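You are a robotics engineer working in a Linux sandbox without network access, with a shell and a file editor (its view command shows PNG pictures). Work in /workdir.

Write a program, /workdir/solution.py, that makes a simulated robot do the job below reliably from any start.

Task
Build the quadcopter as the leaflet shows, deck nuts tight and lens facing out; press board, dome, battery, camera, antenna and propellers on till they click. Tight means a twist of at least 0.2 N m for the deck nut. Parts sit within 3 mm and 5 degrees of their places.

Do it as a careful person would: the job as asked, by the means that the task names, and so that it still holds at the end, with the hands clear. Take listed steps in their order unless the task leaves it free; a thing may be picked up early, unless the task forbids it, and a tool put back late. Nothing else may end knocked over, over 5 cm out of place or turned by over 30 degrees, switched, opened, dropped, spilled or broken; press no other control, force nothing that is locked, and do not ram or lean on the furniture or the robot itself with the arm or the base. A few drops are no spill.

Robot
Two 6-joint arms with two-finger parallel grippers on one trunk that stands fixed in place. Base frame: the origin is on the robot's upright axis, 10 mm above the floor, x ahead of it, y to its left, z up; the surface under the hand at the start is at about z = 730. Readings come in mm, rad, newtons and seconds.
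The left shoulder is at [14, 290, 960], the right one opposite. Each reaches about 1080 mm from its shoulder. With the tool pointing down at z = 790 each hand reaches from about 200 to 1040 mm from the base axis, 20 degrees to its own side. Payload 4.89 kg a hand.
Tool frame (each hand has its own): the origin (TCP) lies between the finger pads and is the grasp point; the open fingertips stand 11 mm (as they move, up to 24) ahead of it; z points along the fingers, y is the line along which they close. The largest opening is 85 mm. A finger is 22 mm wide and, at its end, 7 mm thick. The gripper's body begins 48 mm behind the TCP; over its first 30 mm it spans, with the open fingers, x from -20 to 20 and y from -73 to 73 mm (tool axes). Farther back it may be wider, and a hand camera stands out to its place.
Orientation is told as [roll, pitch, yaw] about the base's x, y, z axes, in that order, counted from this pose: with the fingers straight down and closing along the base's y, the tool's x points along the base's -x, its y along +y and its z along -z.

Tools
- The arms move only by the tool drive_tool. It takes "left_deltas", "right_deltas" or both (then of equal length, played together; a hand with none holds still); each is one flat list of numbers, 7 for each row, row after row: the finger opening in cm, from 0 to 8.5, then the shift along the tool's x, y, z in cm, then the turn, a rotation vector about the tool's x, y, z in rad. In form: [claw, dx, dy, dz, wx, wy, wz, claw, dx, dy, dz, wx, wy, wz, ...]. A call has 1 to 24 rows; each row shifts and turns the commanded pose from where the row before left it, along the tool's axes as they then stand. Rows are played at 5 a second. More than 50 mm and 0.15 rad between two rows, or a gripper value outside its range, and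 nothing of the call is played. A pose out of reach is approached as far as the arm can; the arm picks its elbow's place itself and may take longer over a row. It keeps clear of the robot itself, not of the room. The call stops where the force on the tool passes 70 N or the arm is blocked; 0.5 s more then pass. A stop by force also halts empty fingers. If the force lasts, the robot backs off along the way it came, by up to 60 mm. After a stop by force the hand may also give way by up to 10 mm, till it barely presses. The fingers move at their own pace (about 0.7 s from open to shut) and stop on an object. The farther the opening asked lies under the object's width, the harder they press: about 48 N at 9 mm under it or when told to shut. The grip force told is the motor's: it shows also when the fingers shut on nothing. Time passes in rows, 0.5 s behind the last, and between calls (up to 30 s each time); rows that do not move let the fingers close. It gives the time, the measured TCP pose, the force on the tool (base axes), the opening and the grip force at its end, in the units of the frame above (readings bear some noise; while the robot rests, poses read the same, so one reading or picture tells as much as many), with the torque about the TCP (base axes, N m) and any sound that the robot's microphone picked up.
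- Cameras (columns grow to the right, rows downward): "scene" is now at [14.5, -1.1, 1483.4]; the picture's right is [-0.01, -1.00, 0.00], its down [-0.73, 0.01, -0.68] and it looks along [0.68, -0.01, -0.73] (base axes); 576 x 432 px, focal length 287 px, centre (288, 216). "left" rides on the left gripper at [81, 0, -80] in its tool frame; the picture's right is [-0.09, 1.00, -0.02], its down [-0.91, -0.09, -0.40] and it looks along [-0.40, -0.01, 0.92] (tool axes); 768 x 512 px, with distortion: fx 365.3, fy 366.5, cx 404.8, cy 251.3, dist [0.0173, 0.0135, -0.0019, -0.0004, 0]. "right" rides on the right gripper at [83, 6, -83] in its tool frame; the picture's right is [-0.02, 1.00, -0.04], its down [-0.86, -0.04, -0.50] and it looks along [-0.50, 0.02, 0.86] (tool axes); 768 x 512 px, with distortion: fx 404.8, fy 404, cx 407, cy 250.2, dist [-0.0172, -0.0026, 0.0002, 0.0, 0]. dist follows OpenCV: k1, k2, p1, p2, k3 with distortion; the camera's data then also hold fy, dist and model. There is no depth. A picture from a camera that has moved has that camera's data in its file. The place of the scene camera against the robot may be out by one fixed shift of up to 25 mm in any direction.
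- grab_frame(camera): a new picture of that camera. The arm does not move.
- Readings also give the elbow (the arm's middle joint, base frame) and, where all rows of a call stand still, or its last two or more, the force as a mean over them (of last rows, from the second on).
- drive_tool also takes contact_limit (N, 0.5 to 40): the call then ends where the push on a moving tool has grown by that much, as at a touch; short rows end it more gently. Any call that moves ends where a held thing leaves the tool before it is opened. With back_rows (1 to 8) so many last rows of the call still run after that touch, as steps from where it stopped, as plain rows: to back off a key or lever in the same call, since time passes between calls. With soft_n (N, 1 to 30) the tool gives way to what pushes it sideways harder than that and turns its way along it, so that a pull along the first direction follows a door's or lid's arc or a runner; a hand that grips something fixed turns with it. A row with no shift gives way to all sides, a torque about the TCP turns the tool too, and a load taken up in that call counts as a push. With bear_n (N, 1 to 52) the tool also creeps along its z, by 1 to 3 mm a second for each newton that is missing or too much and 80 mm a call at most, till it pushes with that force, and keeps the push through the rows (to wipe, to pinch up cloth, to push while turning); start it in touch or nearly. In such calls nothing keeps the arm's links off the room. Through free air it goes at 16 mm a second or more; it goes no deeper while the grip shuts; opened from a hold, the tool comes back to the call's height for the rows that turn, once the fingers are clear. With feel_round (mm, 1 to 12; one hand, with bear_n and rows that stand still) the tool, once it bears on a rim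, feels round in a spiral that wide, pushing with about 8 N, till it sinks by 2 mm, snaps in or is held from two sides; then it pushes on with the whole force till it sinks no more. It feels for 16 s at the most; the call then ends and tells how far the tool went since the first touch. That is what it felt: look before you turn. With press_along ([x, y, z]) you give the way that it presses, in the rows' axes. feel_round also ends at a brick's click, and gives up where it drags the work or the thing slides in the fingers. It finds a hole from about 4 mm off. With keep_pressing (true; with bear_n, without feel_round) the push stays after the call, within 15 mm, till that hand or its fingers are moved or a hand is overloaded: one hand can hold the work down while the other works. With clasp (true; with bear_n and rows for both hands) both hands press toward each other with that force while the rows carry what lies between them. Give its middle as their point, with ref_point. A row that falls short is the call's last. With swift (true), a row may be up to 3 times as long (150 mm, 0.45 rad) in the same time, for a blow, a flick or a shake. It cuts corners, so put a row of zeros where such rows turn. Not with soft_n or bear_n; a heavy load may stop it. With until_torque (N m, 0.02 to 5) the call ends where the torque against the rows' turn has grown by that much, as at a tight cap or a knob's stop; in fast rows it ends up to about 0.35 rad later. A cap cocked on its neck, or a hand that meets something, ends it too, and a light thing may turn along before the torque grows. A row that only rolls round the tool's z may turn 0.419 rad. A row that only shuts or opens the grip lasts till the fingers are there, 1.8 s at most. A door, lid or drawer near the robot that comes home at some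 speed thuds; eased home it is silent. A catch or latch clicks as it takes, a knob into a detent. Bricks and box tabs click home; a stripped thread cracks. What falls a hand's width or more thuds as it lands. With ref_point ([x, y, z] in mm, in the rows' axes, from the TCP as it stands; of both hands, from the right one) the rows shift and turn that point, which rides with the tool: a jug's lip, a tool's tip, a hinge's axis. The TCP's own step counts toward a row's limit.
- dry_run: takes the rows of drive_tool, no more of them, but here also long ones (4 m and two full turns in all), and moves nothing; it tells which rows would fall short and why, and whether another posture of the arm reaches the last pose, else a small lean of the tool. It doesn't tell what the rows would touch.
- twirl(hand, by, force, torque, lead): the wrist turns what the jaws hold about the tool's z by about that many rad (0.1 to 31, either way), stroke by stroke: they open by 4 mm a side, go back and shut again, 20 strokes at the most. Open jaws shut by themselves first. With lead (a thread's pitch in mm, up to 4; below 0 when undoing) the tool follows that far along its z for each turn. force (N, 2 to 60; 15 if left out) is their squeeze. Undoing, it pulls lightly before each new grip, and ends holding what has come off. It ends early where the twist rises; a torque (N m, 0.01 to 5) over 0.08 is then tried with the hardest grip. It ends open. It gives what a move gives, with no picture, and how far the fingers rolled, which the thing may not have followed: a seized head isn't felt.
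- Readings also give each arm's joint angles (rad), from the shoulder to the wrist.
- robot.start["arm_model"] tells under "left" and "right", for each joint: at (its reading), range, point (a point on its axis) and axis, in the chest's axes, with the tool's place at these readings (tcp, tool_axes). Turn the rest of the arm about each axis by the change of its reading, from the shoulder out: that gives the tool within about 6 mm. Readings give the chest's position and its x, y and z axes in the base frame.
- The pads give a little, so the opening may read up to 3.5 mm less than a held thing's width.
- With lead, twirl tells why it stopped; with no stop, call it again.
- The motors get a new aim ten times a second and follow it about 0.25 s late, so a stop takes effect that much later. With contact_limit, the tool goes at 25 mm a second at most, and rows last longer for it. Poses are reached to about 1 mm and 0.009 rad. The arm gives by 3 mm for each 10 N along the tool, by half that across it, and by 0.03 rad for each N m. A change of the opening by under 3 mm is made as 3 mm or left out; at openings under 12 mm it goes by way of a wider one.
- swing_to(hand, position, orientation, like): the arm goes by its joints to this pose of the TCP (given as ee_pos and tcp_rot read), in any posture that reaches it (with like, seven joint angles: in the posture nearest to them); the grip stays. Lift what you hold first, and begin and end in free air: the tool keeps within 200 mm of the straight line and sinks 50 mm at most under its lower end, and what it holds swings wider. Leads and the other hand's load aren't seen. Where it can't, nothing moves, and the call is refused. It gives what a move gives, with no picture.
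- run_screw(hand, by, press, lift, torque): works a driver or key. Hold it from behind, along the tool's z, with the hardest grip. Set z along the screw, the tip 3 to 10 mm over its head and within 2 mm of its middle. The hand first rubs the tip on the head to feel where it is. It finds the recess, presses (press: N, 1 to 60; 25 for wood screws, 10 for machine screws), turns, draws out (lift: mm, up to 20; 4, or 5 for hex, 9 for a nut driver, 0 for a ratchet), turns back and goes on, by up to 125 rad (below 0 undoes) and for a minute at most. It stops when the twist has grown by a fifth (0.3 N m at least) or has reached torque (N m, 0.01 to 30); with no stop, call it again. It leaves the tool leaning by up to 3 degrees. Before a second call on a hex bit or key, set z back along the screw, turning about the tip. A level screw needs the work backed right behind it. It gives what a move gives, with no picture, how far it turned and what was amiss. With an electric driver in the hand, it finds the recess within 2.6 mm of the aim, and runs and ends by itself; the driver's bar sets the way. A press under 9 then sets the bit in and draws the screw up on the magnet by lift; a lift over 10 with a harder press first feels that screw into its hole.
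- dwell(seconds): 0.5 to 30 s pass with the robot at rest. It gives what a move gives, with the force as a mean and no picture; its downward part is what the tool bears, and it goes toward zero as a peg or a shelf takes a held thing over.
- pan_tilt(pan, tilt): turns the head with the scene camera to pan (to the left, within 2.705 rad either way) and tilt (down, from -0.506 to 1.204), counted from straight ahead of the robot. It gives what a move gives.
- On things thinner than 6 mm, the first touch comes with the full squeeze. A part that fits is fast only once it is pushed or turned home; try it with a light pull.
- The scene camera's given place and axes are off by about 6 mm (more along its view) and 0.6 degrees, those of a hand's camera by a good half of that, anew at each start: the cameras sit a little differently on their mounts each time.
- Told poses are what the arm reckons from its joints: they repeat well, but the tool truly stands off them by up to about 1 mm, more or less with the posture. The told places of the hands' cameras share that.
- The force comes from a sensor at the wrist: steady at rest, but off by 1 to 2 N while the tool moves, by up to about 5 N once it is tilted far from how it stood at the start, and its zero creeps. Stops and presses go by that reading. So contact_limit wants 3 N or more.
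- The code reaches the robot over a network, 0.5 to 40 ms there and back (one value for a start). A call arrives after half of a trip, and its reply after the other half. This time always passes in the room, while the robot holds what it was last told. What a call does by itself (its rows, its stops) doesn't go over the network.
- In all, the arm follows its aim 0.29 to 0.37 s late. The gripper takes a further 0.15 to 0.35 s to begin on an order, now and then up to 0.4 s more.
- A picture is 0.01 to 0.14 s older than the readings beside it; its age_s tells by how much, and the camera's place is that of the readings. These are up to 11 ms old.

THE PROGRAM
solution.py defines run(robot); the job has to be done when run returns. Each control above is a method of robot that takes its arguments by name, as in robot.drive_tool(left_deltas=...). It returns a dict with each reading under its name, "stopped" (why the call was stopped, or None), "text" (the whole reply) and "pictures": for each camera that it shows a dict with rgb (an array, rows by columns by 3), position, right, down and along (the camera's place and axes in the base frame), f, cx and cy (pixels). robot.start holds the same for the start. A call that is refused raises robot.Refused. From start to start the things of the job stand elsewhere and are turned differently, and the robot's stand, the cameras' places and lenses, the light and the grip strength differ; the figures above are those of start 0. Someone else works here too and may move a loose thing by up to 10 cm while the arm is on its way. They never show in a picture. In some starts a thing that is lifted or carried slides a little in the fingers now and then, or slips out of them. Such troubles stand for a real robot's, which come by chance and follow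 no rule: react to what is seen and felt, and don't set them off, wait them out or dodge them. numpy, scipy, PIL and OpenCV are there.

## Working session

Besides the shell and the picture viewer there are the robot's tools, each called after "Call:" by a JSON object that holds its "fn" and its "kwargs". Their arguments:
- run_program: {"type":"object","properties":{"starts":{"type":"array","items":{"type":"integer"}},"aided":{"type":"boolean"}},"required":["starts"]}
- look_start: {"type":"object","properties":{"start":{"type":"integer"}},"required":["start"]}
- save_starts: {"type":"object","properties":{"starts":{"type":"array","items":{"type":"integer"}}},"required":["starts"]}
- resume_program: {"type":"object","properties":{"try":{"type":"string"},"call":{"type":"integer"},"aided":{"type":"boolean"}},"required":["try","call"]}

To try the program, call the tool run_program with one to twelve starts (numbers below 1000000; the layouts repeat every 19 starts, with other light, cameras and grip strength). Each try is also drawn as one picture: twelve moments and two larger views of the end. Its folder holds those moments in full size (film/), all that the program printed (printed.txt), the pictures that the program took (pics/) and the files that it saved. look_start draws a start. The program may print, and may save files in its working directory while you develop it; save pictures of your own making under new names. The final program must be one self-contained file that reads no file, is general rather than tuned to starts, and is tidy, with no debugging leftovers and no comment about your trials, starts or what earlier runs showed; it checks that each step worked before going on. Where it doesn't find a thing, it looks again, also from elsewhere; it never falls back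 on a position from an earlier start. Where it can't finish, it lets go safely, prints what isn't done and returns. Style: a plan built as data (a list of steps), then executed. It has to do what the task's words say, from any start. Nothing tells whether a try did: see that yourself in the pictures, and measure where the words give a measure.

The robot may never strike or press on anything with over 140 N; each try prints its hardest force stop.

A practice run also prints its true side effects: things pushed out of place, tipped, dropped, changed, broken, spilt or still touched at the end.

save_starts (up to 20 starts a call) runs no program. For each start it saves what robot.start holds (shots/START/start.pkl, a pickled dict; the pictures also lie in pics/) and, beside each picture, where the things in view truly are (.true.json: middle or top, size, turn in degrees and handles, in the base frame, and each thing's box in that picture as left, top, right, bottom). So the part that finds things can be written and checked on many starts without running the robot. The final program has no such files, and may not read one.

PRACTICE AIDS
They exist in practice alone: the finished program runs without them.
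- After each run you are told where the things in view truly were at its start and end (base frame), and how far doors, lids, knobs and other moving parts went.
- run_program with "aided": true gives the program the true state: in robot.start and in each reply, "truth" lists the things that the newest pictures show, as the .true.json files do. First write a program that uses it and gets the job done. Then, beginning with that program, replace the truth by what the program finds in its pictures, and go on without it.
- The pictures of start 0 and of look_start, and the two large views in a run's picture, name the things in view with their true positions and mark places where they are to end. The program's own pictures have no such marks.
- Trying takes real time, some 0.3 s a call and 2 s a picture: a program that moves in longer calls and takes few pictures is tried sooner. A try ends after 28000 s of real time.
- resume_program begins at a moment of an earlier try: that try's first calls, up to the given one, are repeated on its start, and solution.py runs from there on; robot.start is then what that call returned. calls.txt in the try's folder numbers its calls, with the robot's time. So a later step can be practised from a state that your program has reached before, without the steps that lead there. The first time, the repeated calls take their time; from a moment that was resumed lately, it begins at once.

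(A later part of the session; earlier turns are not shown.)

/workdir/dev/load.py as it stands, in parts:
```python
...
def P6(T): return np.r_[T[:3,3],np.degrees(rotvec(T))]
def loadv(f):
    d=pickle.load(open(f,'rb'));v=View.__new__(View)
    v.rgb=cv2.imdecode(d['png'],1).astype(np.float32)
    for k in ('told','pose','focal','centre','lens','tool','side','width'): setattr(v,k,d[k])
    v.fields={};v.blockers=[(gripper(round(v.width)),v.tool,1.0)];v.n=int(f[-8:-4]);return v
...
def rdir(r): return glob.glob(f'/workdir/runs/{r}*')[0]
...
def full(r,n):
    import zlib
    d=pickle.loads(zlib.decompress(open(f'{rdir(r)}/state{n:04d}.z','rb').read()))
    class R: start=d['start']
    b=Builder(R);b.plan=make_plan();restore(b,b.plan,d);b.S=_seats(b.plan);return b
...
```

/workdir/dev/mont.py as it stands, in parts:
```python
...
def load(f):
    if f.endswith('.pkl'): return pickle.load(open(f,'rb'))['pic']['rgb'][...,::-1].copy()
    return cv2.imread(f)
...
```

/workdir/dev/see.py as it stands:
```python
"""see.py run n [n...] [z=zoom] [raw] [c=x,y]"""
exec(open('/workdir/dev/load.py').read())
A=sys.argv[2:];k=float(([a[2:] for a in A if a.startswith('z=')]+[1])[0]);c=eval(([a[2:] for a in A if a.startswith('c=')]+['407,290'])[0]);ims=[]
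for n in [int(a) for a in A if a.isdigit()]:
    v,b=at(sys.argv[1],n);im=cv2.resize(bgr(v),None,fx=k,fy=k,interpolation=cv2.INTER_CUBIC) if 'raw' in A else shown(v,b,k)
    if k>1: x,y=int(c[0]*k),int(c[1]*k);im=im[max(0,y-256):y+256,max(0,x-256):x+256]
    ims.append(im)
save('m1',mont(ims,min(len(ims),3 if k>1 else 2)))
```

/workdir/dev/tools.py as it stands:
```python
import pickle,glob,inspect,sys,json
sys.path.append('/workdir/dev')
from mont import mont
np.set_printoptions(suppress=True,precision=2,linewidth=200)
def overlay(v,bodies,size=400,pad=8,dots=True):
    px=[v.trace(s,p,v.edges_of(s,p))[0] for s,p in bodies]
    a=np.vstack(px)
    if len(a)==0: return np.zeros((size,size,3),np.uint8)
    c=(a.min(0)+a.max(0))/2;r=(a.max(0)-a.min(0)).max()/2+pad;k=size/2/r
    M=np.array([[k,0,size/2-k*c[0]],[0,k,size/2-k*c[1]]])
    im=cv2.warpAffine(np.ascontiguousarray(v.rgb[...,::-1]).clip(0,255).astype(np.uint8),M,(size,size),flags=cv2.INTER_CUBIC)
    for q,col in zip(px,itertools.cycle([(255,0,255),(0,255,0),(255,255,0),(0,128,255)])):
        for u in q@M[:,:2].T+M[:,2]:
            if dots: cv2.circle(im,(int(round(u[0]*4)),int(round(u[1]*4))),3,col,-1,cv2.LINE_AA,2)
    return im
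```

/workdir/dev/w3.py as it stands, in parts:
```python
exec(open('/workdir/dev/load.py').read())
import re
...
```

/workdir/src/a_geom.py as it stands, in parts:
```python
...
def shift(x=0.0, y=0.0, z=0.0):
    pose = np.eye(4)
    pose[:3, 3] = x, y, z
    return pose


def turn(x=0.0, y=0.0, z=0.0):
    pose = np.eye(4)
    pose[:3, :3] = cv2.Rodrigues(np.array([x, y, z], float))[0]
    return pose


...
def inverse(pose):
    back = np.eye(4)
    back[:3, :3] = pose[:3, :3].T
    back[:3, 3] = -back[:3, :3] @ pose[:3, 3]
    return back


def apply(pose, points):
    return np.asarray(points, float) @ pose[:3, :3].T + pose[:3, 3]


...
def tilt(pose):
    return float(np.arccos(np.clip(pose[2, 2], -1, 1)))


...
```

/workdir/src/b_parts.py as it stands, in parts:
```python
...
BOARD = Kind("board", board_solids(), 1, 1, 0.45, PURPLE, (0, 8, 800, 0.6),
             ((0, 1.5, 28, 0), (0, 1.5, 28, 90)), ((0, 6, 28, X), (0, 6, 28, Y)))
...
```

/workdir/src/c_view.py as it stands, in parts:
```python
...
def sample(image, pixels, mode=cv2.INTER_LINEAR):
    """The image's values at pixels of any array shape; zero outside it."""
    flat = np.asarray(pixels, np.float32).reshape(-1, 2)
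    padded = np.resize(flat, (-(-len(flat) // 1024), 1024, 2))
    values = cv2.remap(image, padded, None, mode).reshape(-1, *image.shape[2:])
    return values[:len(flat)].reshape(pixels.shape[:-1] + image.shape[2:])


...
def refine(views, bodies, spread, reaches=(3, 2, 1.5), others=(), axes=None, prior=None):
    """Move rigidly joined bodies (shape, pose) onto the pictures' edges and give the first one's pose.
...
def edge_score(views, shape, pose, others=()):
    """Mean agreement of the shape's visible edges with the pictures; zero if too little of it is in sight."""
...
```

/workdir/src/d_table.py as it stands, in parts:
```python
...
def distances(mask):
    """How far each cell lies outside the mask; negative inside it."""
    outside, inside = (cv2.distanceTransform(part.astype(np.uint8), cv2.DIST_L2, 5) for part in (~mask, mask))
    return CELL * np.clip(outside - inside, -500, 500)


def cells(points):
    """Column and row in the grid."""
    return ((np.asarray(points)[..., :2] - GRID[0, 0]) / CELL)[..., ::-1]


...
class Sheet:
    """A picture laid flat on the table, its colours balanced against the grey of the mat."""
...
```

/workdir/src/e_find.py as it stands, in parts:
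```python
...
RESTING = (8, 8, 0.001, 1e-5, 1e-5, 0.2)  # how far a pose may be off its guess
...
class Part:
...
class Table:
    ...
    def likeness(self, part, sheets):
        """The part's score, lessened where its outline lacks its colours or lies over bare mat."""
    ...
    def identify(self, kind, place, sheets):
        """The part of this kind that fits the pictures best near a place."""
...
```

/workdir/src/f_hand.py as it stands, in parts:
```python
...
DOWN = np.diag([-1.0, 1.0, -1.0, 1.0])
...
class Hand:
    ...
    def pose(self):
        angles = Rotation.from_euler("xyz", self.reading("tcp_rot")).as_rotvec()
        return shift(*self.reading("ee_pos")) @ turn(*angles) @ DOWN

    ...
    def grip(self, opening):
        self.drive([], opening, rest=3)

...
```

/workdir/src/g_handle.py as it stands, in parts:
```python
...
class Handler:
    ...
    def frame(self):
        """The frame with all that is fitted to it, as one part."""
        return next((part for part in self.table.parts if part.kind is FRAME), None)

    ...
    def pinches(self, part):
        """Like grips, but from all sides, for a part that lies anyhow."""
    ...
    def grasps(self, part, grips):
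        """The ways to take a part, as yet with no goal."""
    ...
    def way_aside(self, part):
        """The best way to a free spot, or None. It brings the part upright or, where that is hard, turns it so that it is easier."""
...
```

View /workdir/v/m1.png

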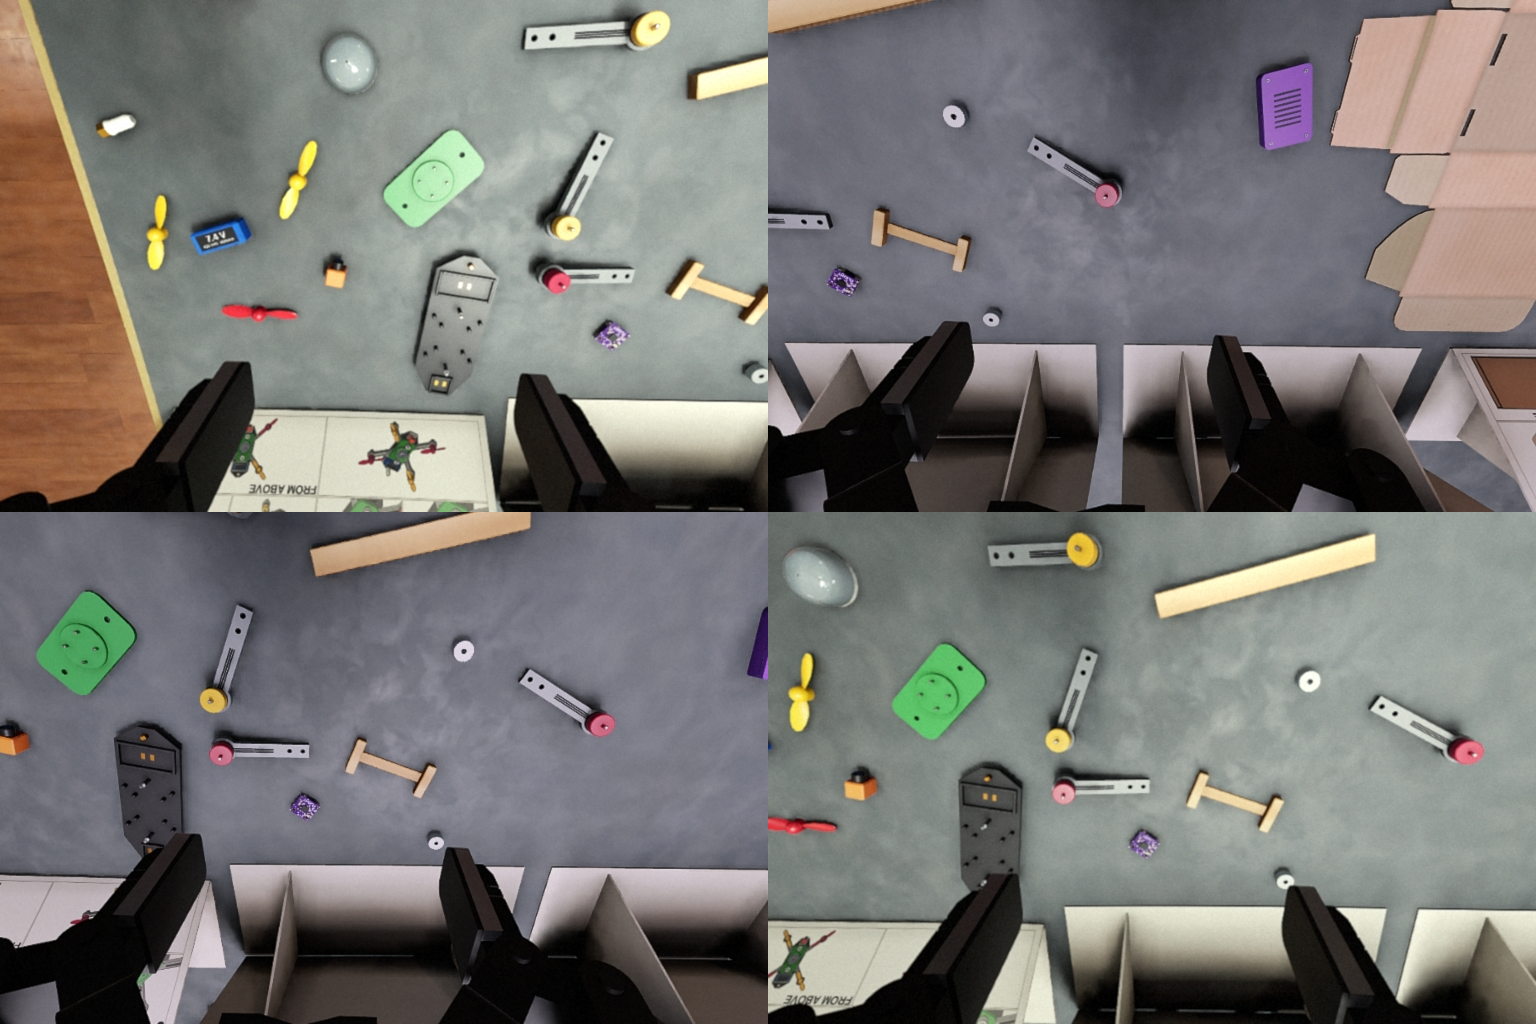

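```bash
cd /workdir; cat src/d_table.py src/e_hunt.py; sed -n 1,75p src/c_view.py; cat dev/load.py
```

```text
# ----------------------------------------------------------------------------
# The table top as a grid of cells
# ----------------------------------------------------------------------------

CELL = 2.0
GRID = np.stack(np.meshgrid(np.arange(260, 1020, CELL), np.arange(-780, 780, CELL), indexing="ij"), -1)


def disc(radius):
    return cv2.getStructuringElement(cv2.MORPH_ELLIPSE, (2 * round(radius / CELL) + 1,) * 2)


def morph(mask, operation, radius):
    return cv2.morphologyEx(mask.astype(np.uint8), operation, disc(radius)) > 0


def distances(mask):
    """How far each cell lies outside the mask; negative inside it."""
    outside, inside = (cv2.distanceTransform(part.astype(np.uint8), cv2.DIST_L2, 5) for part in (~mask, mask))
    return CELL * np.clip(outside - inside, -500, 500)


def cells(points):
    """Column and row in the grid."""
    return ((np.asarray(points)[..., :2] - GRID[0, 0]) / CELL)[..., ::-1]


def paint(layer, points, value=1):
    """Fill the convex outline of the points."""
    cv2.fillConvexPoly(layer, cv2.convexHull(np.int32(cells(points).round())), value)
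    return layer


def patches(mask, least, most=np.inf):
    """The places of the cells of each connected patch whose area lies between the bounds."""
    _, labels, stats, _ = cv2.connectedComponentsWithStats(mask.astype(np.uint8), connectivity=4)
    areas = stats[:, cv2.CC_STAT_AREA] * CELL ** 2
    return [labels == k for k in np.flatnonzero((areas > least) & (areas < most)) if k]


class Sheet:
    """A picture laid flat on the table, its colours balanced against the grey of the mat."""

    def __init__(self, view, z):
        self.view, self.z = view, z
        points = np.dstack([GRID, np.full(GRID.shape[:2], z)])
        pixels = view.project(points)
        steep = norm(GRID - view.eye[:2]) < 1.6 * (view.eye[2] - z)
        self.seen = steep & (sample(view.open_sight(), pixels / 4) > 0.99)
        rgb = sample(cv2.GaussianBlur(view.rgb, (0, 0), 0.9), pixels) + 4
        greyish = self.seen & (rgb.min(2) > np.maximum(50, 0.75 * rgb.max(2)))
        rgb /= np.median(rgb[greyish], axis=0) if greyish.any() else 128
        self.hue, self.saturation, self.light = cv2.split(cv2.cvtColor(rgb, cv2.COLOR_RGB2HSV))
        level = np.log(rgb.mean(2))
        slope = np.hypot(*(cv2.Sobel(level, -1, dx, 1 - dx, scale=1 / 8) for dx in (1, 0)))
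        self.marked = self.seen & ((self.saturation > 0.09) | (slope > 0.06))
        plain = patches(morph(self.seen & ~self.marked, cv2.MORPH_OPEN, 6), 0)
        self.bare = max(plain, key=np.sum, default=np.zeros_like(self.seen))

    def tinted(self, hue, width, saturation):
        return self.seen & (np.abs((self.hue - hue + 180) % 360 - 180) < width) & (self.saturation > saturation) & (self.light > 0.3)

    def behind(self, points):
        """The places on the table that some points hide."""
        eye = self.view.eye
        return eye + (points - eye) * (eye[2] - self.z) / np.maximum(eye[2] - points[:, 2:], 10)

    def place(self, patch, height):
        """Where the middle of a patch lies if it shows something at that height."""
        eye = self.view.eye
        return eye[:2] + (GRID[patch].mean(0) - eye[:2]) * (1 - height / (eye[2] - self.z))


# ----------------------------------------------------------------------------
# Hunting for a part that may lie any way up, on or under other things
# ----------------------------------------------------------------------------

DIRECTIONS = 8
FLIPS = Rotation.create_group("O")


def distance_maps(size, pixels, angles):
    """For each direction, every pixel's distance to the nearest given one whose edge normal points about that way."""
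    maps = np.ones((DIRECTIONS, *size), np.uint8)
    for k in range(DIRECTIONS):
        columns, rows = pixels[np.cos(2 * (angles - k * np.pi / DIRECTIONS)) > 0.72].round().astype(int).T
        maps[k, rows, columns] = 0
    return np.array([cv2.distanceTransform(layer, cv2.DIST_L2, 3) for layer in maps])


def direction_of(angles):
    return np.round(angles * DIRECTIONS / np.pi).astype(int) % DIRECTIONS


@cache
def aspects(shape):
    """Directions all round a shape; for each, some edge points that are seen from there, and their relative number."""
    height = np.linspace(-1, 1, 240)
    angle = 2.4 * np.arange(240)
    directions = np.c_[np.sqrt(1 - height ** 2)[:, None] * np.c_[np.cos(angle), np.sin(angle)], height]
    seen = [shape.seen_edges(shape.middle + 220 * direction) for direction in directions]
    counts = np.sqrt([len(index) for index in seen])
    return directions, np.array([index[np.arange(36) * len(index) // 36] for index in seen]), counts / counts.mean()


@cache
def facets(shape):
    """The turns that lay a shape on each face of its hull, and each face's share of the surface."""
    hull = ConvexHull(shape.corners)
    a, b, c = shape.corners[hull.simplices.T]
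    areas = norm(np.cross(b - a, c - a))
    return Rotation.from_rotvec([swivel(normal + 1e-4, -UP) for normal in hull.equations[:, :3]]), areas / areas.sum()


def depths(shape, turns):
    """How far a shape reaches below its middle, for each turn."""
    return -(np.float32(turns.as_matrix()[:, 2]) @ np.float32(shape.hull - shape.middle).T).min(1)


class Hunt:
    """Close pictures of one place, and their edges that the known parts do not account for."""

    def __init__(self, table, views, place, snags=()):
        self.table, self.views, self.snags = table, views, snags
        self.sheets = [Sheet(view, table.z) for view in views]
        self.near = table.around(place, reach=200)
        self.others = [part.body() for part in self.near]
        self.rim = -distances(table.mat)  # how far a cell lies inside the table's wooden rim
        self.maps = [self.unexplained(sheet) for sheet in self.sheets]
        steps = np.arange(-132, 133, 4.0)
        self.space = np.stack(np.meshgrid(place[0] + steps, place[1] + steps, table.z + np.arange(4, 84, 4)), -1).reshape(-1, 3)
        self.random = np.random.default_rng(0)

    def unexplained(self, sheet):
        view = sheet.view
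        cosine, sine = np.moveaxis(view.edge_field(0), 2, 0)
        rows, columns = np.nonzero((np.hypot(cosine, sine) > 0.55) & (cv2.resize(view.open_sight(), cosine.shape[::-1]) > 0.99))
        angles = np.arctan2(sine, cosine)[rows, columns] / 2
        places = [cells(sheet.behind(view.eye + 200 * view.rays(np.c_[columns - along * np.sin(angles), rows + along * np.cos(angles)])))
                  for along in (0, 40)]
        rim, further = (sample(self.rim, place) for place in places)
        new = (sample(self.table.boxes, places[0]) > 4) & (rim > np.where(np.abs(further - rim) > 3, -40, 4))
        if self.others:
            pixels, normals = np.hstack([view.trace(shape, pose, view.edges_of(shape, pose)) for shape, pose, _ in self.others])
            new &= distance_maps(cosine.shape, pixels, np.arctan2(normals[:, 1], normals[:, 0]))[direction_of(angles), rows, columns] > 3.5
        return distance_maps(cosine.shape, np.c_[columns, rows][new], angles[new])

    def votes(self, kind):
        """For each point of the space, how likely the kind's patch lies there, and how likely any of its body."""
        blur, edges, colour = max(6.0, 0.3 * kind.patch[2] ** 0.5), [], []
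        inland = np.minimum(self.rim, self.table.boxes) > 4
        for sheet, maps in zip(self.sheets, self.maps):
            grey = sheet.seen & ~sheet.bare & (sheet.saturation < 0.25)
            tinted, pale = sheet.tinted(*kind.tint) if kind.tint else grey, grey & (sheet.light > 1.2)
            layers = np.float32(np.dstack([tinted, tinted if kind.tint and kind.patch[3] > 0.5 else pale]) & inland[..., None])
            colour.append(sample(cv2.GaussianBlur(layers, (0, 0), blur / CELL), cells(sheet.behind(self.space))))
            edges.append(sample(cv2.GaussianBlur(np.float32(maps.min(0) < 2), (0, 0), 2 * blur), sheet.view.project(self.space)))
        votes = (np.sqrt(edges).mean(0)[:, None] * np.sqrt(colour).mean(0) ** 2).astype(float) ** 4 + 1e-30
        return (votes / votes.sum(0)).T

    def merits(self, shape, turns, middles, slack):
        """How well the shape's edges lie on unexplained ones, for many poses at once."""
        directions, templates, weights = aspects(shape)
        backs, total = turns.as_matrix().transpose(0, 2, 1), 0
        for view, maps in zip(self.views, self.maps):
            aspect = (turns.apply(view.eye - middles, inverse=True) @ directions.T).argmax(1)
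            points = (shape.points - shape.middle)[templates[aspect]] @ backs + middles[:, None]
            pixels = view.project(points)
            along = view.project(points + 0.1 * shape.tangents[templates[aspect]] @ backs) - pixels
            columns, rows = np.moveaxis(np.clip(pixels.round(), 0, np.array(maps.shape[:0:-1]) - 1).astype(int), 2, 0)
            misses = maps[direction_of(np.arctan2(along[..., 0], -along[..., 1])), rows, columns]
            total = total + weights[aspect] * np.maximum(0, 1 - misses / slack).mean(1)
        return total / len(self.views) - 0.02 * np.maximum(0, self.table.z + depths(shape, turns) - middles[:, 2])

    def scatter(self, kind, shape, count=12000):
        """Random turns and middles near the likely places: two in three rest on the table, the others lie anyhow."""
        random, (rests, shares) = self.random, facets(shape)
        resting = random.random(count) < 2 / 3
        anyhow = Rotation.from_rotvec(random.normal(0, 0.2, (count, 3))) * FLIPS[random.integers(24, size=count)]
        turns = np.where(resting[:, None], random.choice(rests.as_rotvec(), count, p=shares), anyhow.as_rotvec())
        turns = Rotation.from_rotvec(UP * random.uniform(-np.pi, np.pi, (count, 1))) * Rotation.from_rotvec(turns)
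        places = np.vstack([random.choice(self.space, count // 2, p=votes) for votes in self.votes(kind)])
        anchors = np.vstack([np.tile(self.table.patch_of(kind), (count // 2, 1)), random.choice(shape.points, (2, count // 2)).mean(0)])
        middles = places + turns.apply(shape.middle - anchors)
        middles[resting, 2] = self.table.z + depths(shape, turns)[resting]
        return turns, middles

    def breed(self, kind, shape):
        """Likely poses: of many random ones the best are varied, less and less, and thinned out."""
        random, (turns, middles) = self.random, self.scatter(kind, shape)
        merits = self.merits(shape, turns, middles, 14)
        for count, step in zip((300, 200, 120, 80, 50, 30, 20, 12, 6), (4, 3.5, 3, 2.5, 2, 1.5, 1, 0.7, 0.5)):
            parents = np.repeat(self.fittest(kind, turns, middles, merits, count), 2400 // count)
            changes = random.normal(0, step, (2400, 6)) * (np.diff(parents, prepend=-1) == 0)[:, None] * random.uniform(0.3, 1.2, (2400, 1))
            flipped = changes.any(1) & (random.random(2400) < 0.2)
            flips = Rotation.from_rotvec(FLIPS.as_rotvec()[random.integers(24, size=2400)] * flipped[:, None])
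            turns, middles = Rotation.from_rotvec(changes[:, 3:] / shape.radius * 1.5) * turns[parents] * flips, middles[parents] + changes[:, :3]
            merits = self.merits(shape, turns, middles, 2 + 2.5 * step)
            chosen = merits.reshape(count, -1).argmax(1) + np.arange(count) * (2400 // count)
            turns, middles, merits = turns[chosen], middles[chosen], merits[chosen]
        return [nudge(np.r_[middle, spin]) @ shift(*-shape.middle) for middle, spin in zip(middles, turns.as_rotvec())]

    @staticmethod
    def fittest(kind, turns, middles, merits, count):
        """Indices of the best poses; one that is much like a better one counts for less."""
        order = np.argsort(-merits)[:600]
        axes = turns[order].as_matrix()
        traits = np.c_[middles[order] / 12, axes[:, :, 2] * 2, axes[:, :, 0] * 2 * (kind.folds == 1)]
        rivals = np.tril(norm(traits[:, None] - traits) < 1, -1).sum(1)
        return order[np.argsort(-merits[order] / (1 + rivals) ** 0.4)[:count]]

    def judge(self, kind, shape, pose):
        """The part fitted to the pictures near a pose, and its merit.
        It scores less if it floats, sinks into things or lies where the fingers have sought it in vain."""
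        pose = refine(self.views, [(shape, pose)], (3, 3, 3, 0.15, 0.15, 0.15), others=self.others)
        points = apply(pose, shape.points)
        gap = min(points[:, 2].min() - self.table.z, *(other.distance(points).min() for other in self.near),
                  np.median(sample(self.rim, cells(points))) + 16, np.median(sample(self.table.boxes, cells(points))) - 3)
        score = edge_score(self.views, shape, pose, self.others) / kind.crisp - np.interp(gap, (-8, -1.5, 1, 3), (1, 0, 0, 0.12))
        part = Part(kind, shape, pose, False, score)
        misses = sum(part.distance(snag[None, :3, 3])[0] < 28 for snag in self.snags)
        part.score = self.table.likeness(part, self.sheets) - 0.07 * min(misses, 3)
        return part.score * sum(len(view.edges_of(shape, pose, self.others)) for view in self.views) ** 0.25, part

    def find(self, kind, shape):
        """The best fit of a part, or None if there is no fair one."""
        fits = []
        for attempt in range(4):
            fits += [self.judge(kind, shape, pose) for pose in self.breed(kind, shape)]
            part = best(fits)[1]
            if attempt and part.score > SURE:
                break
        dbg("HUNT", kind.name, part.middle, [(round(m, 2), round(p.score, 2), round(np.degrees(tilt(p.pose)))) for m, p in sorted(fits, key=lambda f: -f[0])[:8]])  #DBG
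        return part if part.score > FAIR else None


# ----------------------------------------------------------------------------
# Pictures, and fitting shapes to their edges
# ----------------------------------------------------------------------------


def sample(image, pixels, mode=cv2.INTER_LINEAR):
    """The image's values at pixels of any array shape; zero outside it."""
    flat = np.asarray(pixels, np.float32).reshape(-1, 2)
    padded = np.resize(flat, (-(-len(flat) // 1024), 1024, 2))
    values = cv2.remap(image, padded, None, mode).reshape(-1, *image.shape[2:])
    return values[:len(flat)].reshape(pixels.shape[:-1] + image.shape[2:])


class View:
    """One picture with its camera's pose, and the bodies (shape, pose, swell) that block the sight."""

    def __init__(self, picture, correction=np.eye(4)):
        self.rgb = np.ascontiguousarray(picture["rgb"], np.float32)
        u, _, v = np.linalg.svd(np.column_stack([picture["right"], picture["down"], picture["along"]]))
        self.told = shift(*picture["position"])
        self.told[:3, :3] = u @ v
        self.pose = self.told @ correction
        self.focal = np.array([picture["f"], picture.get("fy", picture["f"])])
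        self.centre = np.array([picture["cx"], picture["cy"]])
        self.lens = np.asarray(picture.get("dist", np.zeros(5)), float)
        self.blockers = []
        self.fields = {}

    @property
    def eye(self):
        return self.pose[:3, 3]

    def project(self, points, camera=None):
        local = apply(inverse(self.pose if camera is None else camera), points)
        depth = np.maximum(local[..., 2], 1.0)
        x, y = np.clip(local[..., 0] / depth, -1.6, 1.6), np.clip(local[..., 1] / depth, -1.2, 1.2)
        k1, k2, p1, p2, k3 = self.lens
        r2 = x * x + y * y
        radial = 1 + r2 * (k1 + r2 * (k2 + r2 * k3))
        bent = (x * radial + 2 * p1 * x * y + p2 * (r2 + 2 * x * x), y * radial + p1 * (r2 + 2 * y * y) + 2 * p2 * x * y)
        return np.stack(bent, -1) * self.focal + self.centre

    def rays(self, pixels):
        straight = cv2.undistortPoints(((pixels - self.centre) / self.focal)[:, None], np.eye(3), self.lens)[:, 0]
        return np.c_[straight, np.ones(len(straight))] @ self.pose[:3, :3].T

    def sees(self, points, others=(), border=4):
        """Which points are inside the picture and not behind a blocker or one of the other bodies."""
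        pixels = self.project(points)
        seen = ((pixels > border) & (pixels < np.array(self.rgb.shape[1::-1]) - 1 - border)).all(-1)
        for shape, pose, swell in [*self.blockers, *others]:
            if seen.any():
                back = inverse(pose)
                seen[seen] = ~shape.hides(apply(back, points[seen]), apply(back, self.eye), swell)
        return seen

    def open_sight(self):
        """For every fourth pixel, 1 where no blocker is in the way."""
        rows, columns = self.rgb.shape[:2]
        pixels = np.stack(np.meshgrid(np.arange(0, columns, 4), np.arange(0, rows, 4)), -1)
        far = self.eye + 1000 * self.rays(pixels.reshape(-1, 2))
        return self.sees(far).reshape(pixels.shape[:2]).astype(np.float32)

    def edges_of(self, shape, pose, others=()):
        index = shape.seen_edges(apply(inverse(pose), self.eye))
        return index[self.sees(apply(pose, shape.points[index]), others)]

    def trace(self, shape, pose, index):
        """Pixels of a shape's edge points, and the edges' normals in the picture."""
        pixels = self.project(apply(pose, shape.points[index]))
        along = unit(self.project(apply(pose, shape.points[index] + 0.1 * shape.tangents[index])) - pixels)
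        return pixels, np.c_[-along[:, 1], along[:, 0]]

import os
os.environ['OMP_NUM_THREADS']='1';os.environ['OPENBLAS_NUM_THREADS']='1'
import glob,time
for _f in sorted(glob.glob('/workdir/src/*.py')): exec(compile(open(_f).read(),_f,'exec'))
exec(open('/workdir/dev/tools.py').read())
def dbg(*a): print(*[round(float(x),3) if isinstance(x,(float,np.floating)) else x for x in a])
def P6(T): return np.r_[T[:3,3],np.degrees(rotvec(T))]
def loadv(f):
    d=pickle.load(open(f,'rb'));v=View.__new__(View)
    v.rgb=cv2.imdecode(d['png'],1).astype(np.float32)
    for k in ('told','pose','focal','centre','lens','tool','side','width'): setattr(v,k,d[k])
    v.fields={};v.blockers=[(gripper(round(v.width)),v.tool,1.0)];v.n=int(f[-8:-4]);return v
def loadrun(d):
    log,seen=pickle.load(open(d+'/log.pkl','rb'));V={}
    for k,n in log: V.setdefault(k,[]).append(loadv(f'{d}/v{n:04d}.pkl'))
    T={}
    for t in seen: T[(t['name'],*t['centre'])]=t
    return V,list(T.values())
def save(n,im): cv2.imwrite(f'/workdir/v/{n}.png',im)
def bgr(v): return np.ascontiguousarray(v.rgb[...,::-1]).astype(np.uint8)
_src=open('/workdir/dev/dbg.py').read()
exec(_src[_src.index('def _seats'):_src.index('def _full')]+_src[_src.index('def restore'):_src.index('def dbg_mark')])
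CANDS=[]
def rdir(r): return glob.glob(f'/workdir/runs/{r}*')[0]
class _R: start=pickle.load(open('/workdir/shots/0/start.pkl','rb'))
def at(r,n):
    """view n of run r and the builder's belief at the next picture"""
    d=rdir(r);v=loadv(f'{d}/v{n:04d}.pkl');return v,belief(f'{d}/v{n:04d}.pkl')
def belief(f):
    b=Builder(_R);b.plan=make_plan();restore(b,b.plan,pickle.load(open(f,'rb'))['state']);b.S=_seats(b.plan);return b
def full(r,n):
    import zlib
    d=pickle.loads(zlib.decompress(open(f'{rdir(r)}/state{n:04d}.z','rb').read()))
    class R: start=d['start']
    b=Builder(R);b.plan=make_plan();restore(b,b.plan,d);b.S=_seats(b.plan);return b
def shown(v,b,k=1):
    im=cv2.resize(bgr(v),None,fx=k,fy=k,interpolation=cv2.INTER_CUBIC)
    B=[(p.shape,p.pose,(0,255,0)) for p in b.table.parts]+[(h.held.shape,v.tool@h.held.pose,(255,0,255)) for h in b.hands if h.held]
    for s,p,c in B:
        for u in v.trace(s,p,v.edges_of(s,p,[(a,q,0) for a,q,_ in B if q is not p]))[0]: cv2.circle(im,tuple(int(x) for x in ((u+.5)*k-.5)*4),2,c,-1,cv2.LINE_AA,2)
    return im
```

```bash
cd /workdir; cat > dev/c1.py <<'E'
exec(open('/workdir/dev/load.py').read())
b=full('045_start95',43);tb=b.table;d=rdir('045_start95')
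ns=sorted(int(f[-8:-4]) for f in glob.glob(d+'/v*.pkl'))
for grp in ([n for n in ns if 132<n<=142],[n for n in ns if 108<n<=132]):
    V=[loadv(f'{d}/v{n:04d}.pkl') for n in grp];S=[Sheet(v,tb.z) for v in V]
    p=tb.identify(BOARD,np.array([847.,103]),S);print(grp,p.score,p.why,P6(p.pose).round(1),[round(edge_score([v],p.shape,p.pose),2) for v in V])
    T=shift(847,103,tb.z)@turn(z=np.radians(-124))
    if len(V)==5:
        T=refine(V,[(p.shape,T)],RESTING);q=Part(BOARD,p.shape,T,score=edge_score(V,p.shape,T)/BOARD.crisp);print('true',q.score,tb.likeness(q,S),q.why,P6(T).round(1))
        print('rim,boxes,wall',[sample(x,cells(T[None,:3,3])) for x in (-distances(tb.mat),tb.boxes,tb.wall)])
E
python dev/c1.py; cp runs/045_start95/map0043.png v/m1.png
```

```text
lettering -90.288 172.384
lettering 89.712 172.384
lettering 179.712 172.384Traceback (most recent call last):
  File "/workdir/dev/c1.py", line 6, in <module>
    p=tb.identify(BOARD,np.array([847.,103]),S);print(grp,p.score,p.why,P6(p.pose).round(1),[round(edge_score([v],p.shape,p.pose),2) for v in V])
                                                                  ^^^^^
AttributeError: 'Part' object has no attribute 'why'
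```

```bash
cd /workdir; sed -i 's/print(grp,p.score,p.why/tb.likeness(p,S);print(grp,p.score,p.why/' dev/c1.py; python dev/c1.py | grep -v lettering
```

```text
[134, 136, 138, 140, 142] 0.8493637795732738 (np.float64(1.16), 1, np.float64(0.0)) [847.2 103.8 730.1   0.   -0.  146.1] [0.35, 0.35, 0.43, 0.44, 0.55]
true 0.9389043731783426 0.9389043731783426 (np.float64(1.17), 1, np.float64(0.0)) [ 847.2  103.7  730.1   -0.     0.  -124.1]
rim,boxes,wall [array([114.86], dtype=float32), array([-15.03], dtype=float32), array([92.81], dtype=float32)]
[109, 111, 113, 115, 117, 119, 122, 124, 126, 128, 130, 132] 0.5620603566536717 (np.float64(1.2), 1, np.float64(0.06)) [843.9  99.3 730.1   0.    0.  136. ] [0.0, 0.0, 0.17, 0.27, 0.2, 0.0, 0.0, 0.11, 0.23, 0.26, 0.1, 0.19]
```

```bash
cd /workdir; python - <<'E'
import json,glob,collections
c=collections.defaultdict(list)
for g in glob.glob('shots/*/pics/*.true.json'):
    for t in json.load(open(g))['things']: c[t['name']].append(tuple(t['size']))
for k,v in c.items(): print(k,len(v),min(v),max(v))
import cv2,numpy as np
for d in sorted(glob.glob('runs/0[34]*')):
    m=sorted(glob.glob(d+'/map00*.png'))
    if m:
        im=cv2.imread(m[0]);k=(im==(255,0,160)).all(2).astype(np.uint8);n,l,s,_=cv2.connectedComponentsWithStats(k);D=cv2.distanceTransform(k,cv2.DIST_L2,5)*2
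        print(d[5:],[(int(s[i,4]*4),round(float(D[l==i].max()))) for i in range(1,n)],end='; ')
E
dev/ev 045_start105 40 280 'follow frame|GAP|=====' | cut -c1-135
```

```text
quadcopter frame 60 (65.0, 172.0, 30.0) (70.0, 185.0, 32.0)
red motor arm 120 (100.0, 26.0, 42.0) (108.0, 28.0, 46.0)
yellow motor arm 120 (100.0, 26.0, 42.0) (108.0, 28.0, 46.0)
deck plate 60 (52.0, 95.0, 14.0) (56.0, 102.0, 15.0)
deck nut 117 (19.0, 19.0, 13.0) (20.0, 20.0, 14.0)
flight board 60 (26.0, 26.0, 10.0) (28.0, 28.0, 11.0)
clear dome 60 (47.0, 47.0, 32.0) (50.0, 50.0, 34.0)
flight battery 60 (52.0, 22.0, 19.0) (56.0, 24.0, 21.0)
flight camera 60 (19.0, 27.0, 20.0) (20.0, 29.0, 22.0)
stub antenna 60 (14.0, 14.0, 32.0) (15.0, 15.0, 34.0)
red propeller 120 (83.0, 15.0, 15.0) (90.0, 16.0, 16.0)
yellow propeller 63 (83.0, 15.0, 15.0) (90.0, 16.0, 16.0)
030_start42 [(5140, 35)]; 030_start46 [(4092, 28)]; 033_start59 [(5124, 33)]; 033_start61 [(4816, 32)]; 033_start63 [(3908, 28)]; 033_start72 [(4540, 30)]; 036_start60 [(3968, 30)]; 036_start62 [(4800, 32)]; 036_start82 [(3904, 28)]; 036_start91 [(4800, 30)]; 045_start104 [(4080, 28)]; 045_start105 [(5552, 36)]; 045_start106 [(4420, 30)]; 045_start107 [(4172, 28)]; 045_start111 [(6112, 36)]; 045_start112 [(4820, 32)]; 045_start95 [(4296, 28), (1016, 18)]; 045_start96 [(5108, 33)]; [47] ===== 1 set out the frame cpu 40
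[47] site 2.53 24 [540 -90 742 0 0 69] frame [578 -62 742 0 0 39]
[47] pick yellow propeller right 0.03 [ 509 -174 742 0 0 127] grip [ 0 0 24 0 0 180 ]
[57] put [ 700 -138 742 0 0 180 ] 0.0 0.22
[62] pick frame right 0.02 [578 -62 742 0 0 39] grip [-7.79 0 19 0 0 0 ]
[64] follow frame 1.07 [ 0.32 0.04 0 0 0 0.02] True
[66] follow frame 1.01 [0 -0.06 0 0 0 -0.02] True
[69] follow frame 0.82 [-0.22 0.22 0 0 0 0.04] True
[72] put [540 -90 742 0 0 69] 0.0 0.25
[77] follow frame 1.07 [-0.12 -0.28 -0.01 -0.02 0.1 0.01] True
[102] follow frame 0.979 [ 0.07 0.29 0 0 0 0.06] True
[102] ===== 2 lay a yellow arm on the frame cpu 58
[102] pick yellow arm left 0.42 [753 81 745 2.56 -8.65 32] grip [11 0 24 0 0 0 ]
[112] follow frame 1.19 [-0.01 0.79 0 0 0 0.03] True
[115] follow frame 1.15 [ 0.11 -0.26 0 0 0 0.08] True
[118] GAP yellow arm [0 0] [-0.41 0.04 0.44 -0.31 -0.25 0.08] 0.44
[119] follow frame 1.08 [-0.17 -0.14 0 0 0 0.07] True
[123] follow frame 1.4 [ 0.26 0.48 0 0 0 -0.01] True
[123] ===== 3 lay a red arm on the frame cpu 60
[123] pick red arm left 0.56 [411 14 745 4.6 -8.09 59] grip [11 0 24 0 0 0 ]
[134] SLID 0.82 [-0.95 -0.04 0.54 0.01 0.19 -0.11]
[134] follow frame 1.24 [ 0.2 -0.06 0 0 0 0.14] True
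[136] follow frame 1.19 [-0.12 0.02 0 0 0 0.15] True
[138] GAP red arm [0 0] [-0.37 0.18 -0.06 -0.23 0 0.21] -0.06
[139] follow frame 1.22 [ 0.02 0.25 0 0 0 0.12] True
[143] follow frame 1.12 [ 0.08 -0.08 0 0 0 0.18] True
[143] ===== 4 lay a yellow arm on the frame cpu 62
[143] pick yellow arm left 0.48 [ 389 -100 745 3.07 -8.54 39] grip [11 0 24 0 0 0 ]
[153] SETBACK the yellow arm has slipped out of the fingers
[153] ===== 4 recover cpu 63
[168] follow frame 1.06 [-1.08 -0.45 0 0 0 -0.05] True
[168] HUNT yellow arm [ 546 -111 763] [(6.7, 1.05, 147
[168] ===== 4 lay a yellow arm on the frame cpu 73
[168] site 12 100 [ 470 -250 742 0 0 54] frame [539 -90 742 0 0 69]
[168] pick red propeller right 0.04 [ 436 -298 742 0 0 99] grip [ 0 0 24 0 0 180 ]
[178] put [ 556 -454 742 0 0 135 ] 0.0 0.31
[183] pick board right 0.02 [ 525 -255 742 0 0 -158] grip [ 0 0 24 0 0 180 ]
[193] put [ 688 -270 742 0 0 135 ] 0.0 0.14
[198] pick frame right 0.12 [539 -90 742 0 0 69] grip [-7.79 0 19 0 0 0 ]
[200] follow frame 1.13 [-0.03 -0.05 0 0 0 -0.08] True
[202] follow frame 1.06 [ 0.08 -0.05 0 0 0 -0.05] True
[205] follow frame 0.81 [ 0.14 -0.42 0 0 0 -0.18] True
[209] SLID 0.58 [ 0.13 0.13 -0.73 -0.02 0 0.05]
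[209] put [ 470 -250 742 0 0 54] 0.0 0.4
[210] SETBACK something is in the way of the frame
[210] ===== 4 recover cpu 113
[221] follow frame 0.24 [-0.93 -1.22 -7.39 -0.1 0.24 0.33] True
[231] follow frame 0.39 [ 0.47 -1.82 -7.39 -0.1 0.24 0.02] True
[231] REFIND 0.39 [ 0.49 -1.71 -7.39 -0.1 0.24 0.26]
[231] HUNT frame [ 444 -237 769] [(3.53, 0.43, 3
[231] HUNT red arm [ 414 -205 753] [(5.7, 0.84, 99
[231] HUNT yellow arm [ 534 -191 776] [(2.86, 0.42, 91
[231] HUNT yellow arm [ 534 -191 776] [(2.86, 0.42, 91
[241] follow frame 0.84 [ 0.31 -1.52 -7.39 -0.1 0.24 0.4 ] True
[241] HUNT yellow arm [ 533 -192 775 ] [(2.23, 0.33, 91
[241] HUNT yellow arm [ 533 -192 775 ] [(2.23, 0.33, 91
[266] follow frame 0.68 [-0.1 -0.36 0 0 0 -0.38] True
[277] follow frame 0.4 [-1.33 0.44 0 0 0 0.77] True
[277] REFIND 0.4 [-1.33 0.44 0 0 0 0.77]
[277] CRASH Traceback (most recent call last): File "solution.py", line 2393, in run try: _run(robot) ~~~~^^^^^^^ File "solut
```

```bash
cd /workdir; ls runs/045_start105/v0{15,16,19,20,21,22}*.pkl | sed 's/.*v0//; s/.pkl//' | tr '\n' ' '; dev/lg 045_start105 203 222 140 | grep '\] \.'; python dev/see.py 045_start105 162 166 205 209 221 227
```

```text
151 160 162 164 166 168 190 193 198 200 202 205 209 221 223 225 227 229 [203] . r 384.4 [536.8 -97. 762. ] F [-0.2 -0.2 0.6] Tz 0.0 w 76.8 0.0
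[204] . r 386.5 [536.9 -97. 762.3] F [0. 0. 1.9] Tz -0.02 w 68.0 42.2
[206] . r 389.2 [537. -89.4 763. ] F [ 0.2 -0.3 0.5] Tz -0.01 w 68.0 42.1
[207] . r 390.3 [536.9 -89.3 783.5] F [ 0.3 0. -1. ] Tz -0.04 w 68.0 42.9
[208] . r 392.6 [ 465. -256.1 838.6] F [0.5 0.2 0.1] Tz -0.04 w 68.0 42.6 {'heard': 'thud, thud, thud'}
[210] . r 397.0 [ 466.1 -256.3 771.1] F [ 0.5 -0.3 -0.5] Tz -0.01 w 68.0 42.7 the force on the tool changed by as much as was asked; the com
[211] . r 398.0 [ 465.6 -256.5 771.1] F [ 0.1 -0.3 -0.3] Tz -0.01 w 68.0 42.6
[212] . r 399.9 [ 465.1 -256.4 839. ] F [ 0.3 0. -0.8] Tz -0.03 w 68.0 42.5
[213] . l 400.9 [ 330.7 559.4 1021. ] F [-0.2 0.5 -1.3] Tz 0.02 w 0.0 30.4
[214] . l 401.8 [ 330.7 559.4 1021. ] F [-0.2 0.6 -1.4] Tz 0.01 w 0.0 31.0
[215] . r 404.5 [ 464.9 -256.6 947.4] F [ 0.4 0.2 -0.9] Tz 0.0 w 68.0 42.5
[216] . r 409.7 [ 465. -255.7 881.9] F [ 0.2 0.1 -0.3] Tz 0.0 w 68.0 42.3
[217] . r 414.8 [ 464.5 -255.6 815.7] F [ 0. -0.7 -0.1] Tz -0.02 w 68.0 42.2
[218] . r 418.9 [ 464.4 -255.1 769. ] F [ 0.4 -0.2 -0.4] Tz 0.02 w 68.0 42.0 the force on the tool changed by as much as was asked; the comm
[219] . r 420.8 [ 464.4 -255.1 769.2] F [0.1 0. 0.5] Tz 0.01 w 77.5 0.0
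[220] . r 422.3 [ 464.2 -255.8 809.4] F [ 0.6 -0.9 -0.3] Tz -0.02 w 77.5 0.1
[222] . r 427.6 [ 446.3 -251.3 892.6] F [ 0. -0.4 -0.2] Tz -0.04 w 85.2 0.1ls: cannot access 'runs/045_start105/v021*.pkl': No such file or directory
```

View /workdir/v/m1.png

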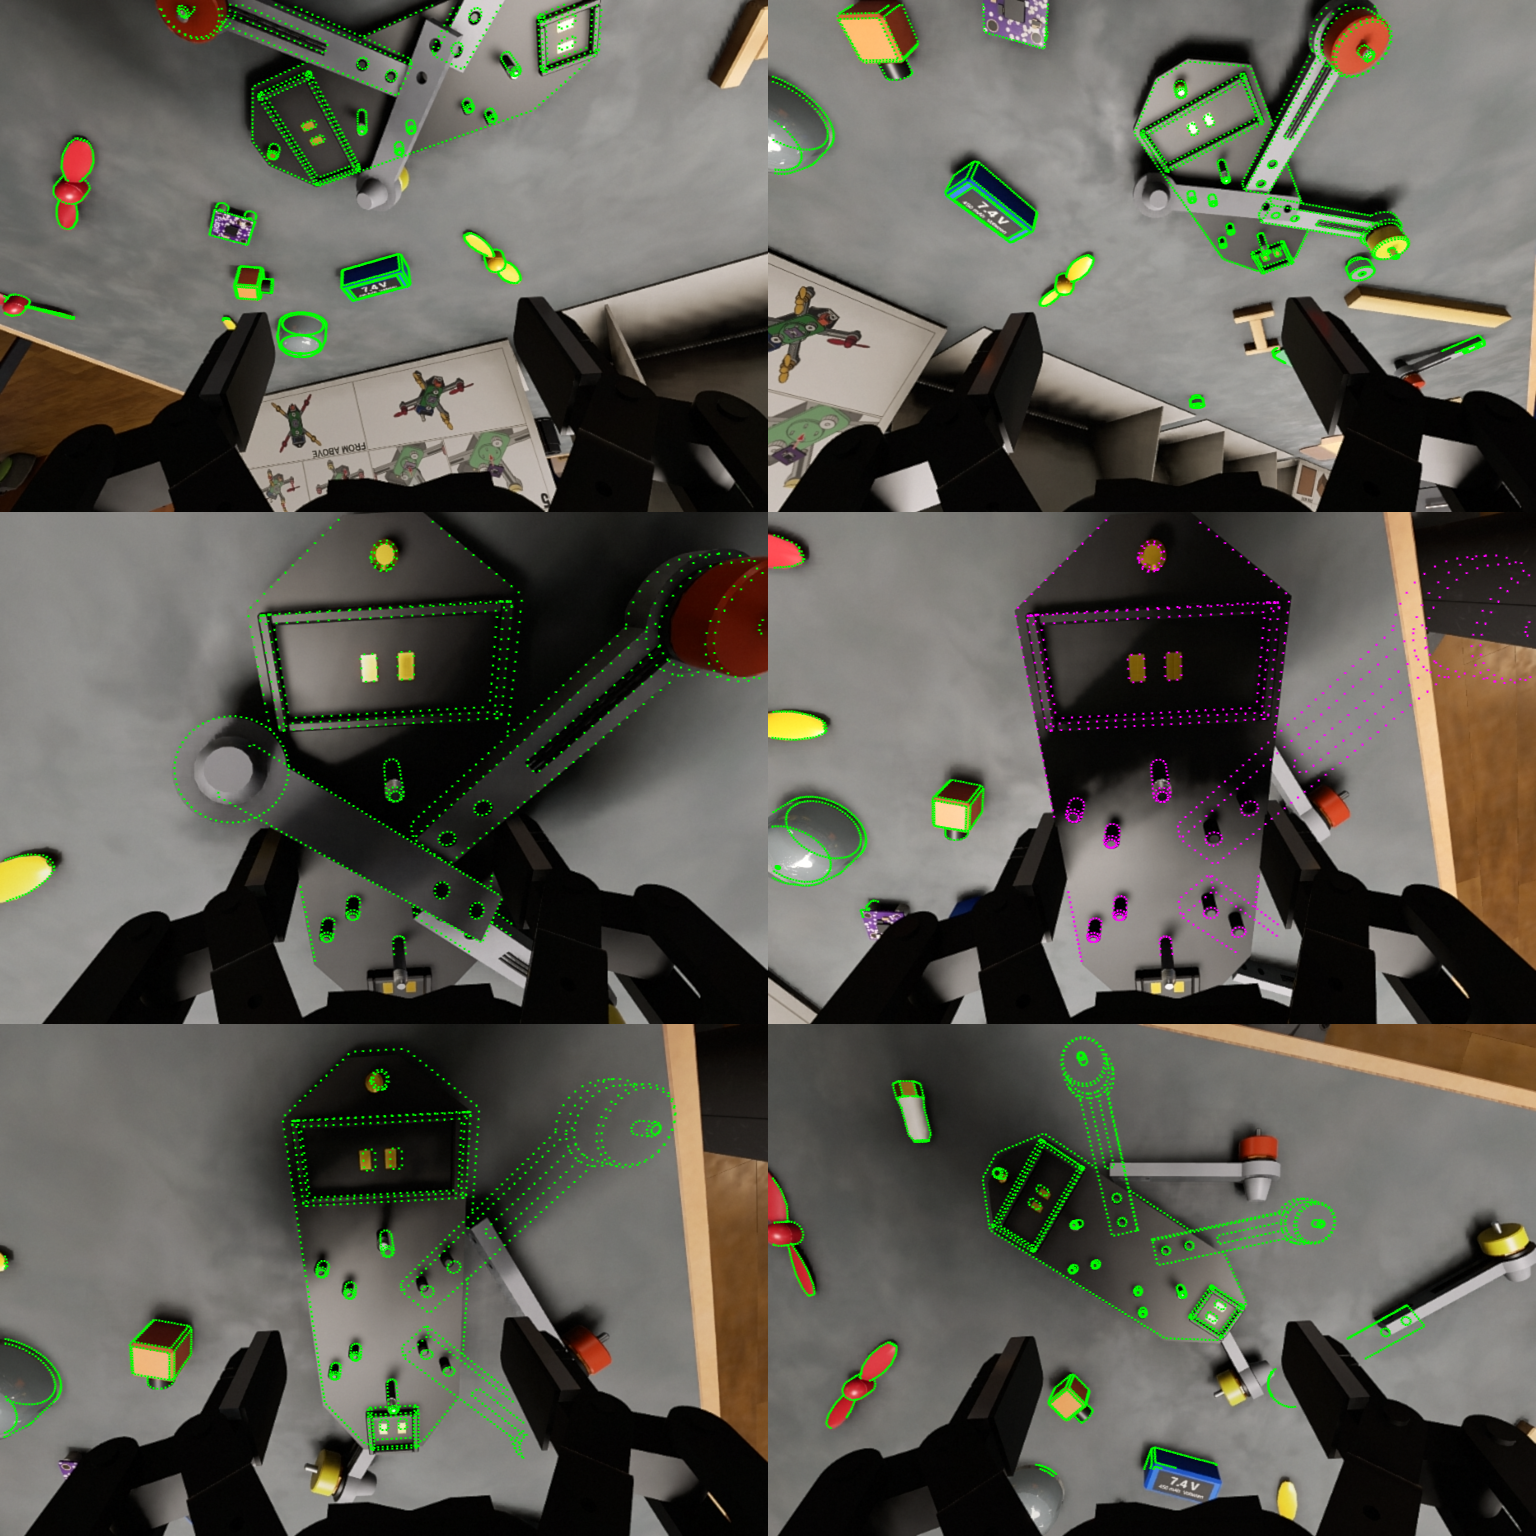

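```bash
cd /workdir; cat > dev/c2.py <<'E'
exec(open('/workdir/dev/load.py').read())
b=full('045_start105',168);tb=b.table
p=[p for p in tb.parts if tilt(p.pose)>2][0];print(P6(inverse(b.frame.pose)@p.pose).round(1),p.pose[2,:3].round(2))
P=list(b.pinches(p));print(len(P))
for w in sorted(b.grasps(p,P),key=lambda w:w.cost)[:10]: print(w.hand.side,round(w.cost,2),apply(w.grip,[0,0,20]).round(0),round(w.width),round(np.degrees(tilt(p.pose@w.grip@DOWN))),[x.kind.name for x in w.blockers])
w=b.way_aside(p);print(w and (w.cost,np.degrees(tilt(w.goal)),w.blockers and [x.kind.name for x in w.blockers]))
E
python dev/c2.py; cat dev/exp6.py; cat dev/g1.py | head -30
```

```text
[  2.8  18.9  28.8 -67.9 144.9 -41.9] [-0.02 -0.54 -0.84]
124
right 111.66 [47. -0.  3.] 16 33 ['frame']
right 111.69 [47. -0.  3.] 16 33 ['frame']
left 111.92 [47. -0.  3.] 16 33 ['frame']
right 112.06 [ 2. -0. -1.] 16 57 ['frame']
left 112.09 [47. -0.  3.] 16 33 ['frame']
right 112.29 [44. -0.  2.] 16 38 ['frame']
right 112.3 [ 3. -0. -0.] 16 48 ['frame']
right 112.33 [ 3. -0. -0.] 16 48 ['frame']
right 112.34 [44. -0.  2.] 16 38 ['frame']
left 112.56 [44. -0.  2.] 16 38 ['frame']
(np.float64(119.4719824654352), np.float64(48.060661573435006), ['frame'])
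_travel=Handler.travel;_dropped=set();_rng=[None];_step=[0]
_dbg_step=dbg_step
def dbg_step(b,step,ok): _step[0]=_B[1].index(step);_dbg_step(b,step,ok)
def _travel2(self,hand,pose,opening=None):
    if _rng[0] is None: _rng[0]=np.random.default_rng(int(abs(hand.robot.start['pictures']['left']['cx'])*1000)+OPT.get('seed',0))
    rng=_rng[0]
    if hand.held and _step[0] not in _dropped and hand.held.kind is not FRAME:
        _dropped.add(_step[0])
        if rng.random()<OPT.get('p',1):
            for other in self.hands:
                if other is not hand and apart(other.pose, other.parking)[0] > 20: _travel(self,other,other.parking)
            self.active=hand
            height = max(self.over(hand, tool)[2, 3] for tool in [hand.aim, *hand.route(pose, 0, 0)])
            route=hand.route(pose,height,0);k=int(rng.integers(0,max(1,len(route)-1)))
            if k: hand.drive(route[:k])
            part=hand.part_with();dbg('DROP',part.kind.name,k,len(route))
            hand.drive(route[k:k+5],hand.held_width+10)
            hand.lost=replace(part,pose=shift(*(hand.pose[:3,3]-part.middle))@part.pose);_SB[0]-=1
            raise Setback('test drop')
    return _travel(self,hand,pose,opening)
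Handler.travel=_travel2
exec(open('/workdir/dev/load.py').read())
for r in sys.argv[1:]:
    d=rdir(r);ns=sorted(int(f[-6:-2]) for f in glob.glob(d+'/state*.z'));b=full(r,ns[1])
    V=[loadv(f) for f in sorted(glob.glob(d+'/v*.pkl'))[:12]]
    for v in V: v.pose=v.told@b.hands[v.side=='left'].correction
    S=[Sheet(v,b.table.z) for v in V];out=[]
    for p in b.table.parts:
        if p.kind.tint and p.kind.patch[3]>.5: continue
        vs=in_sight(V,p.shape,p.pose,.6)[:3];b.table.likeness(p,[s for s in S if s.view in vs]);out.append(f'{p.kind.name[:2]} {p.why[0]:.1f}/{p.why[1]:.2f}')
    print(r[-2:],' '.join(out).replace('1.0/','/'))
```

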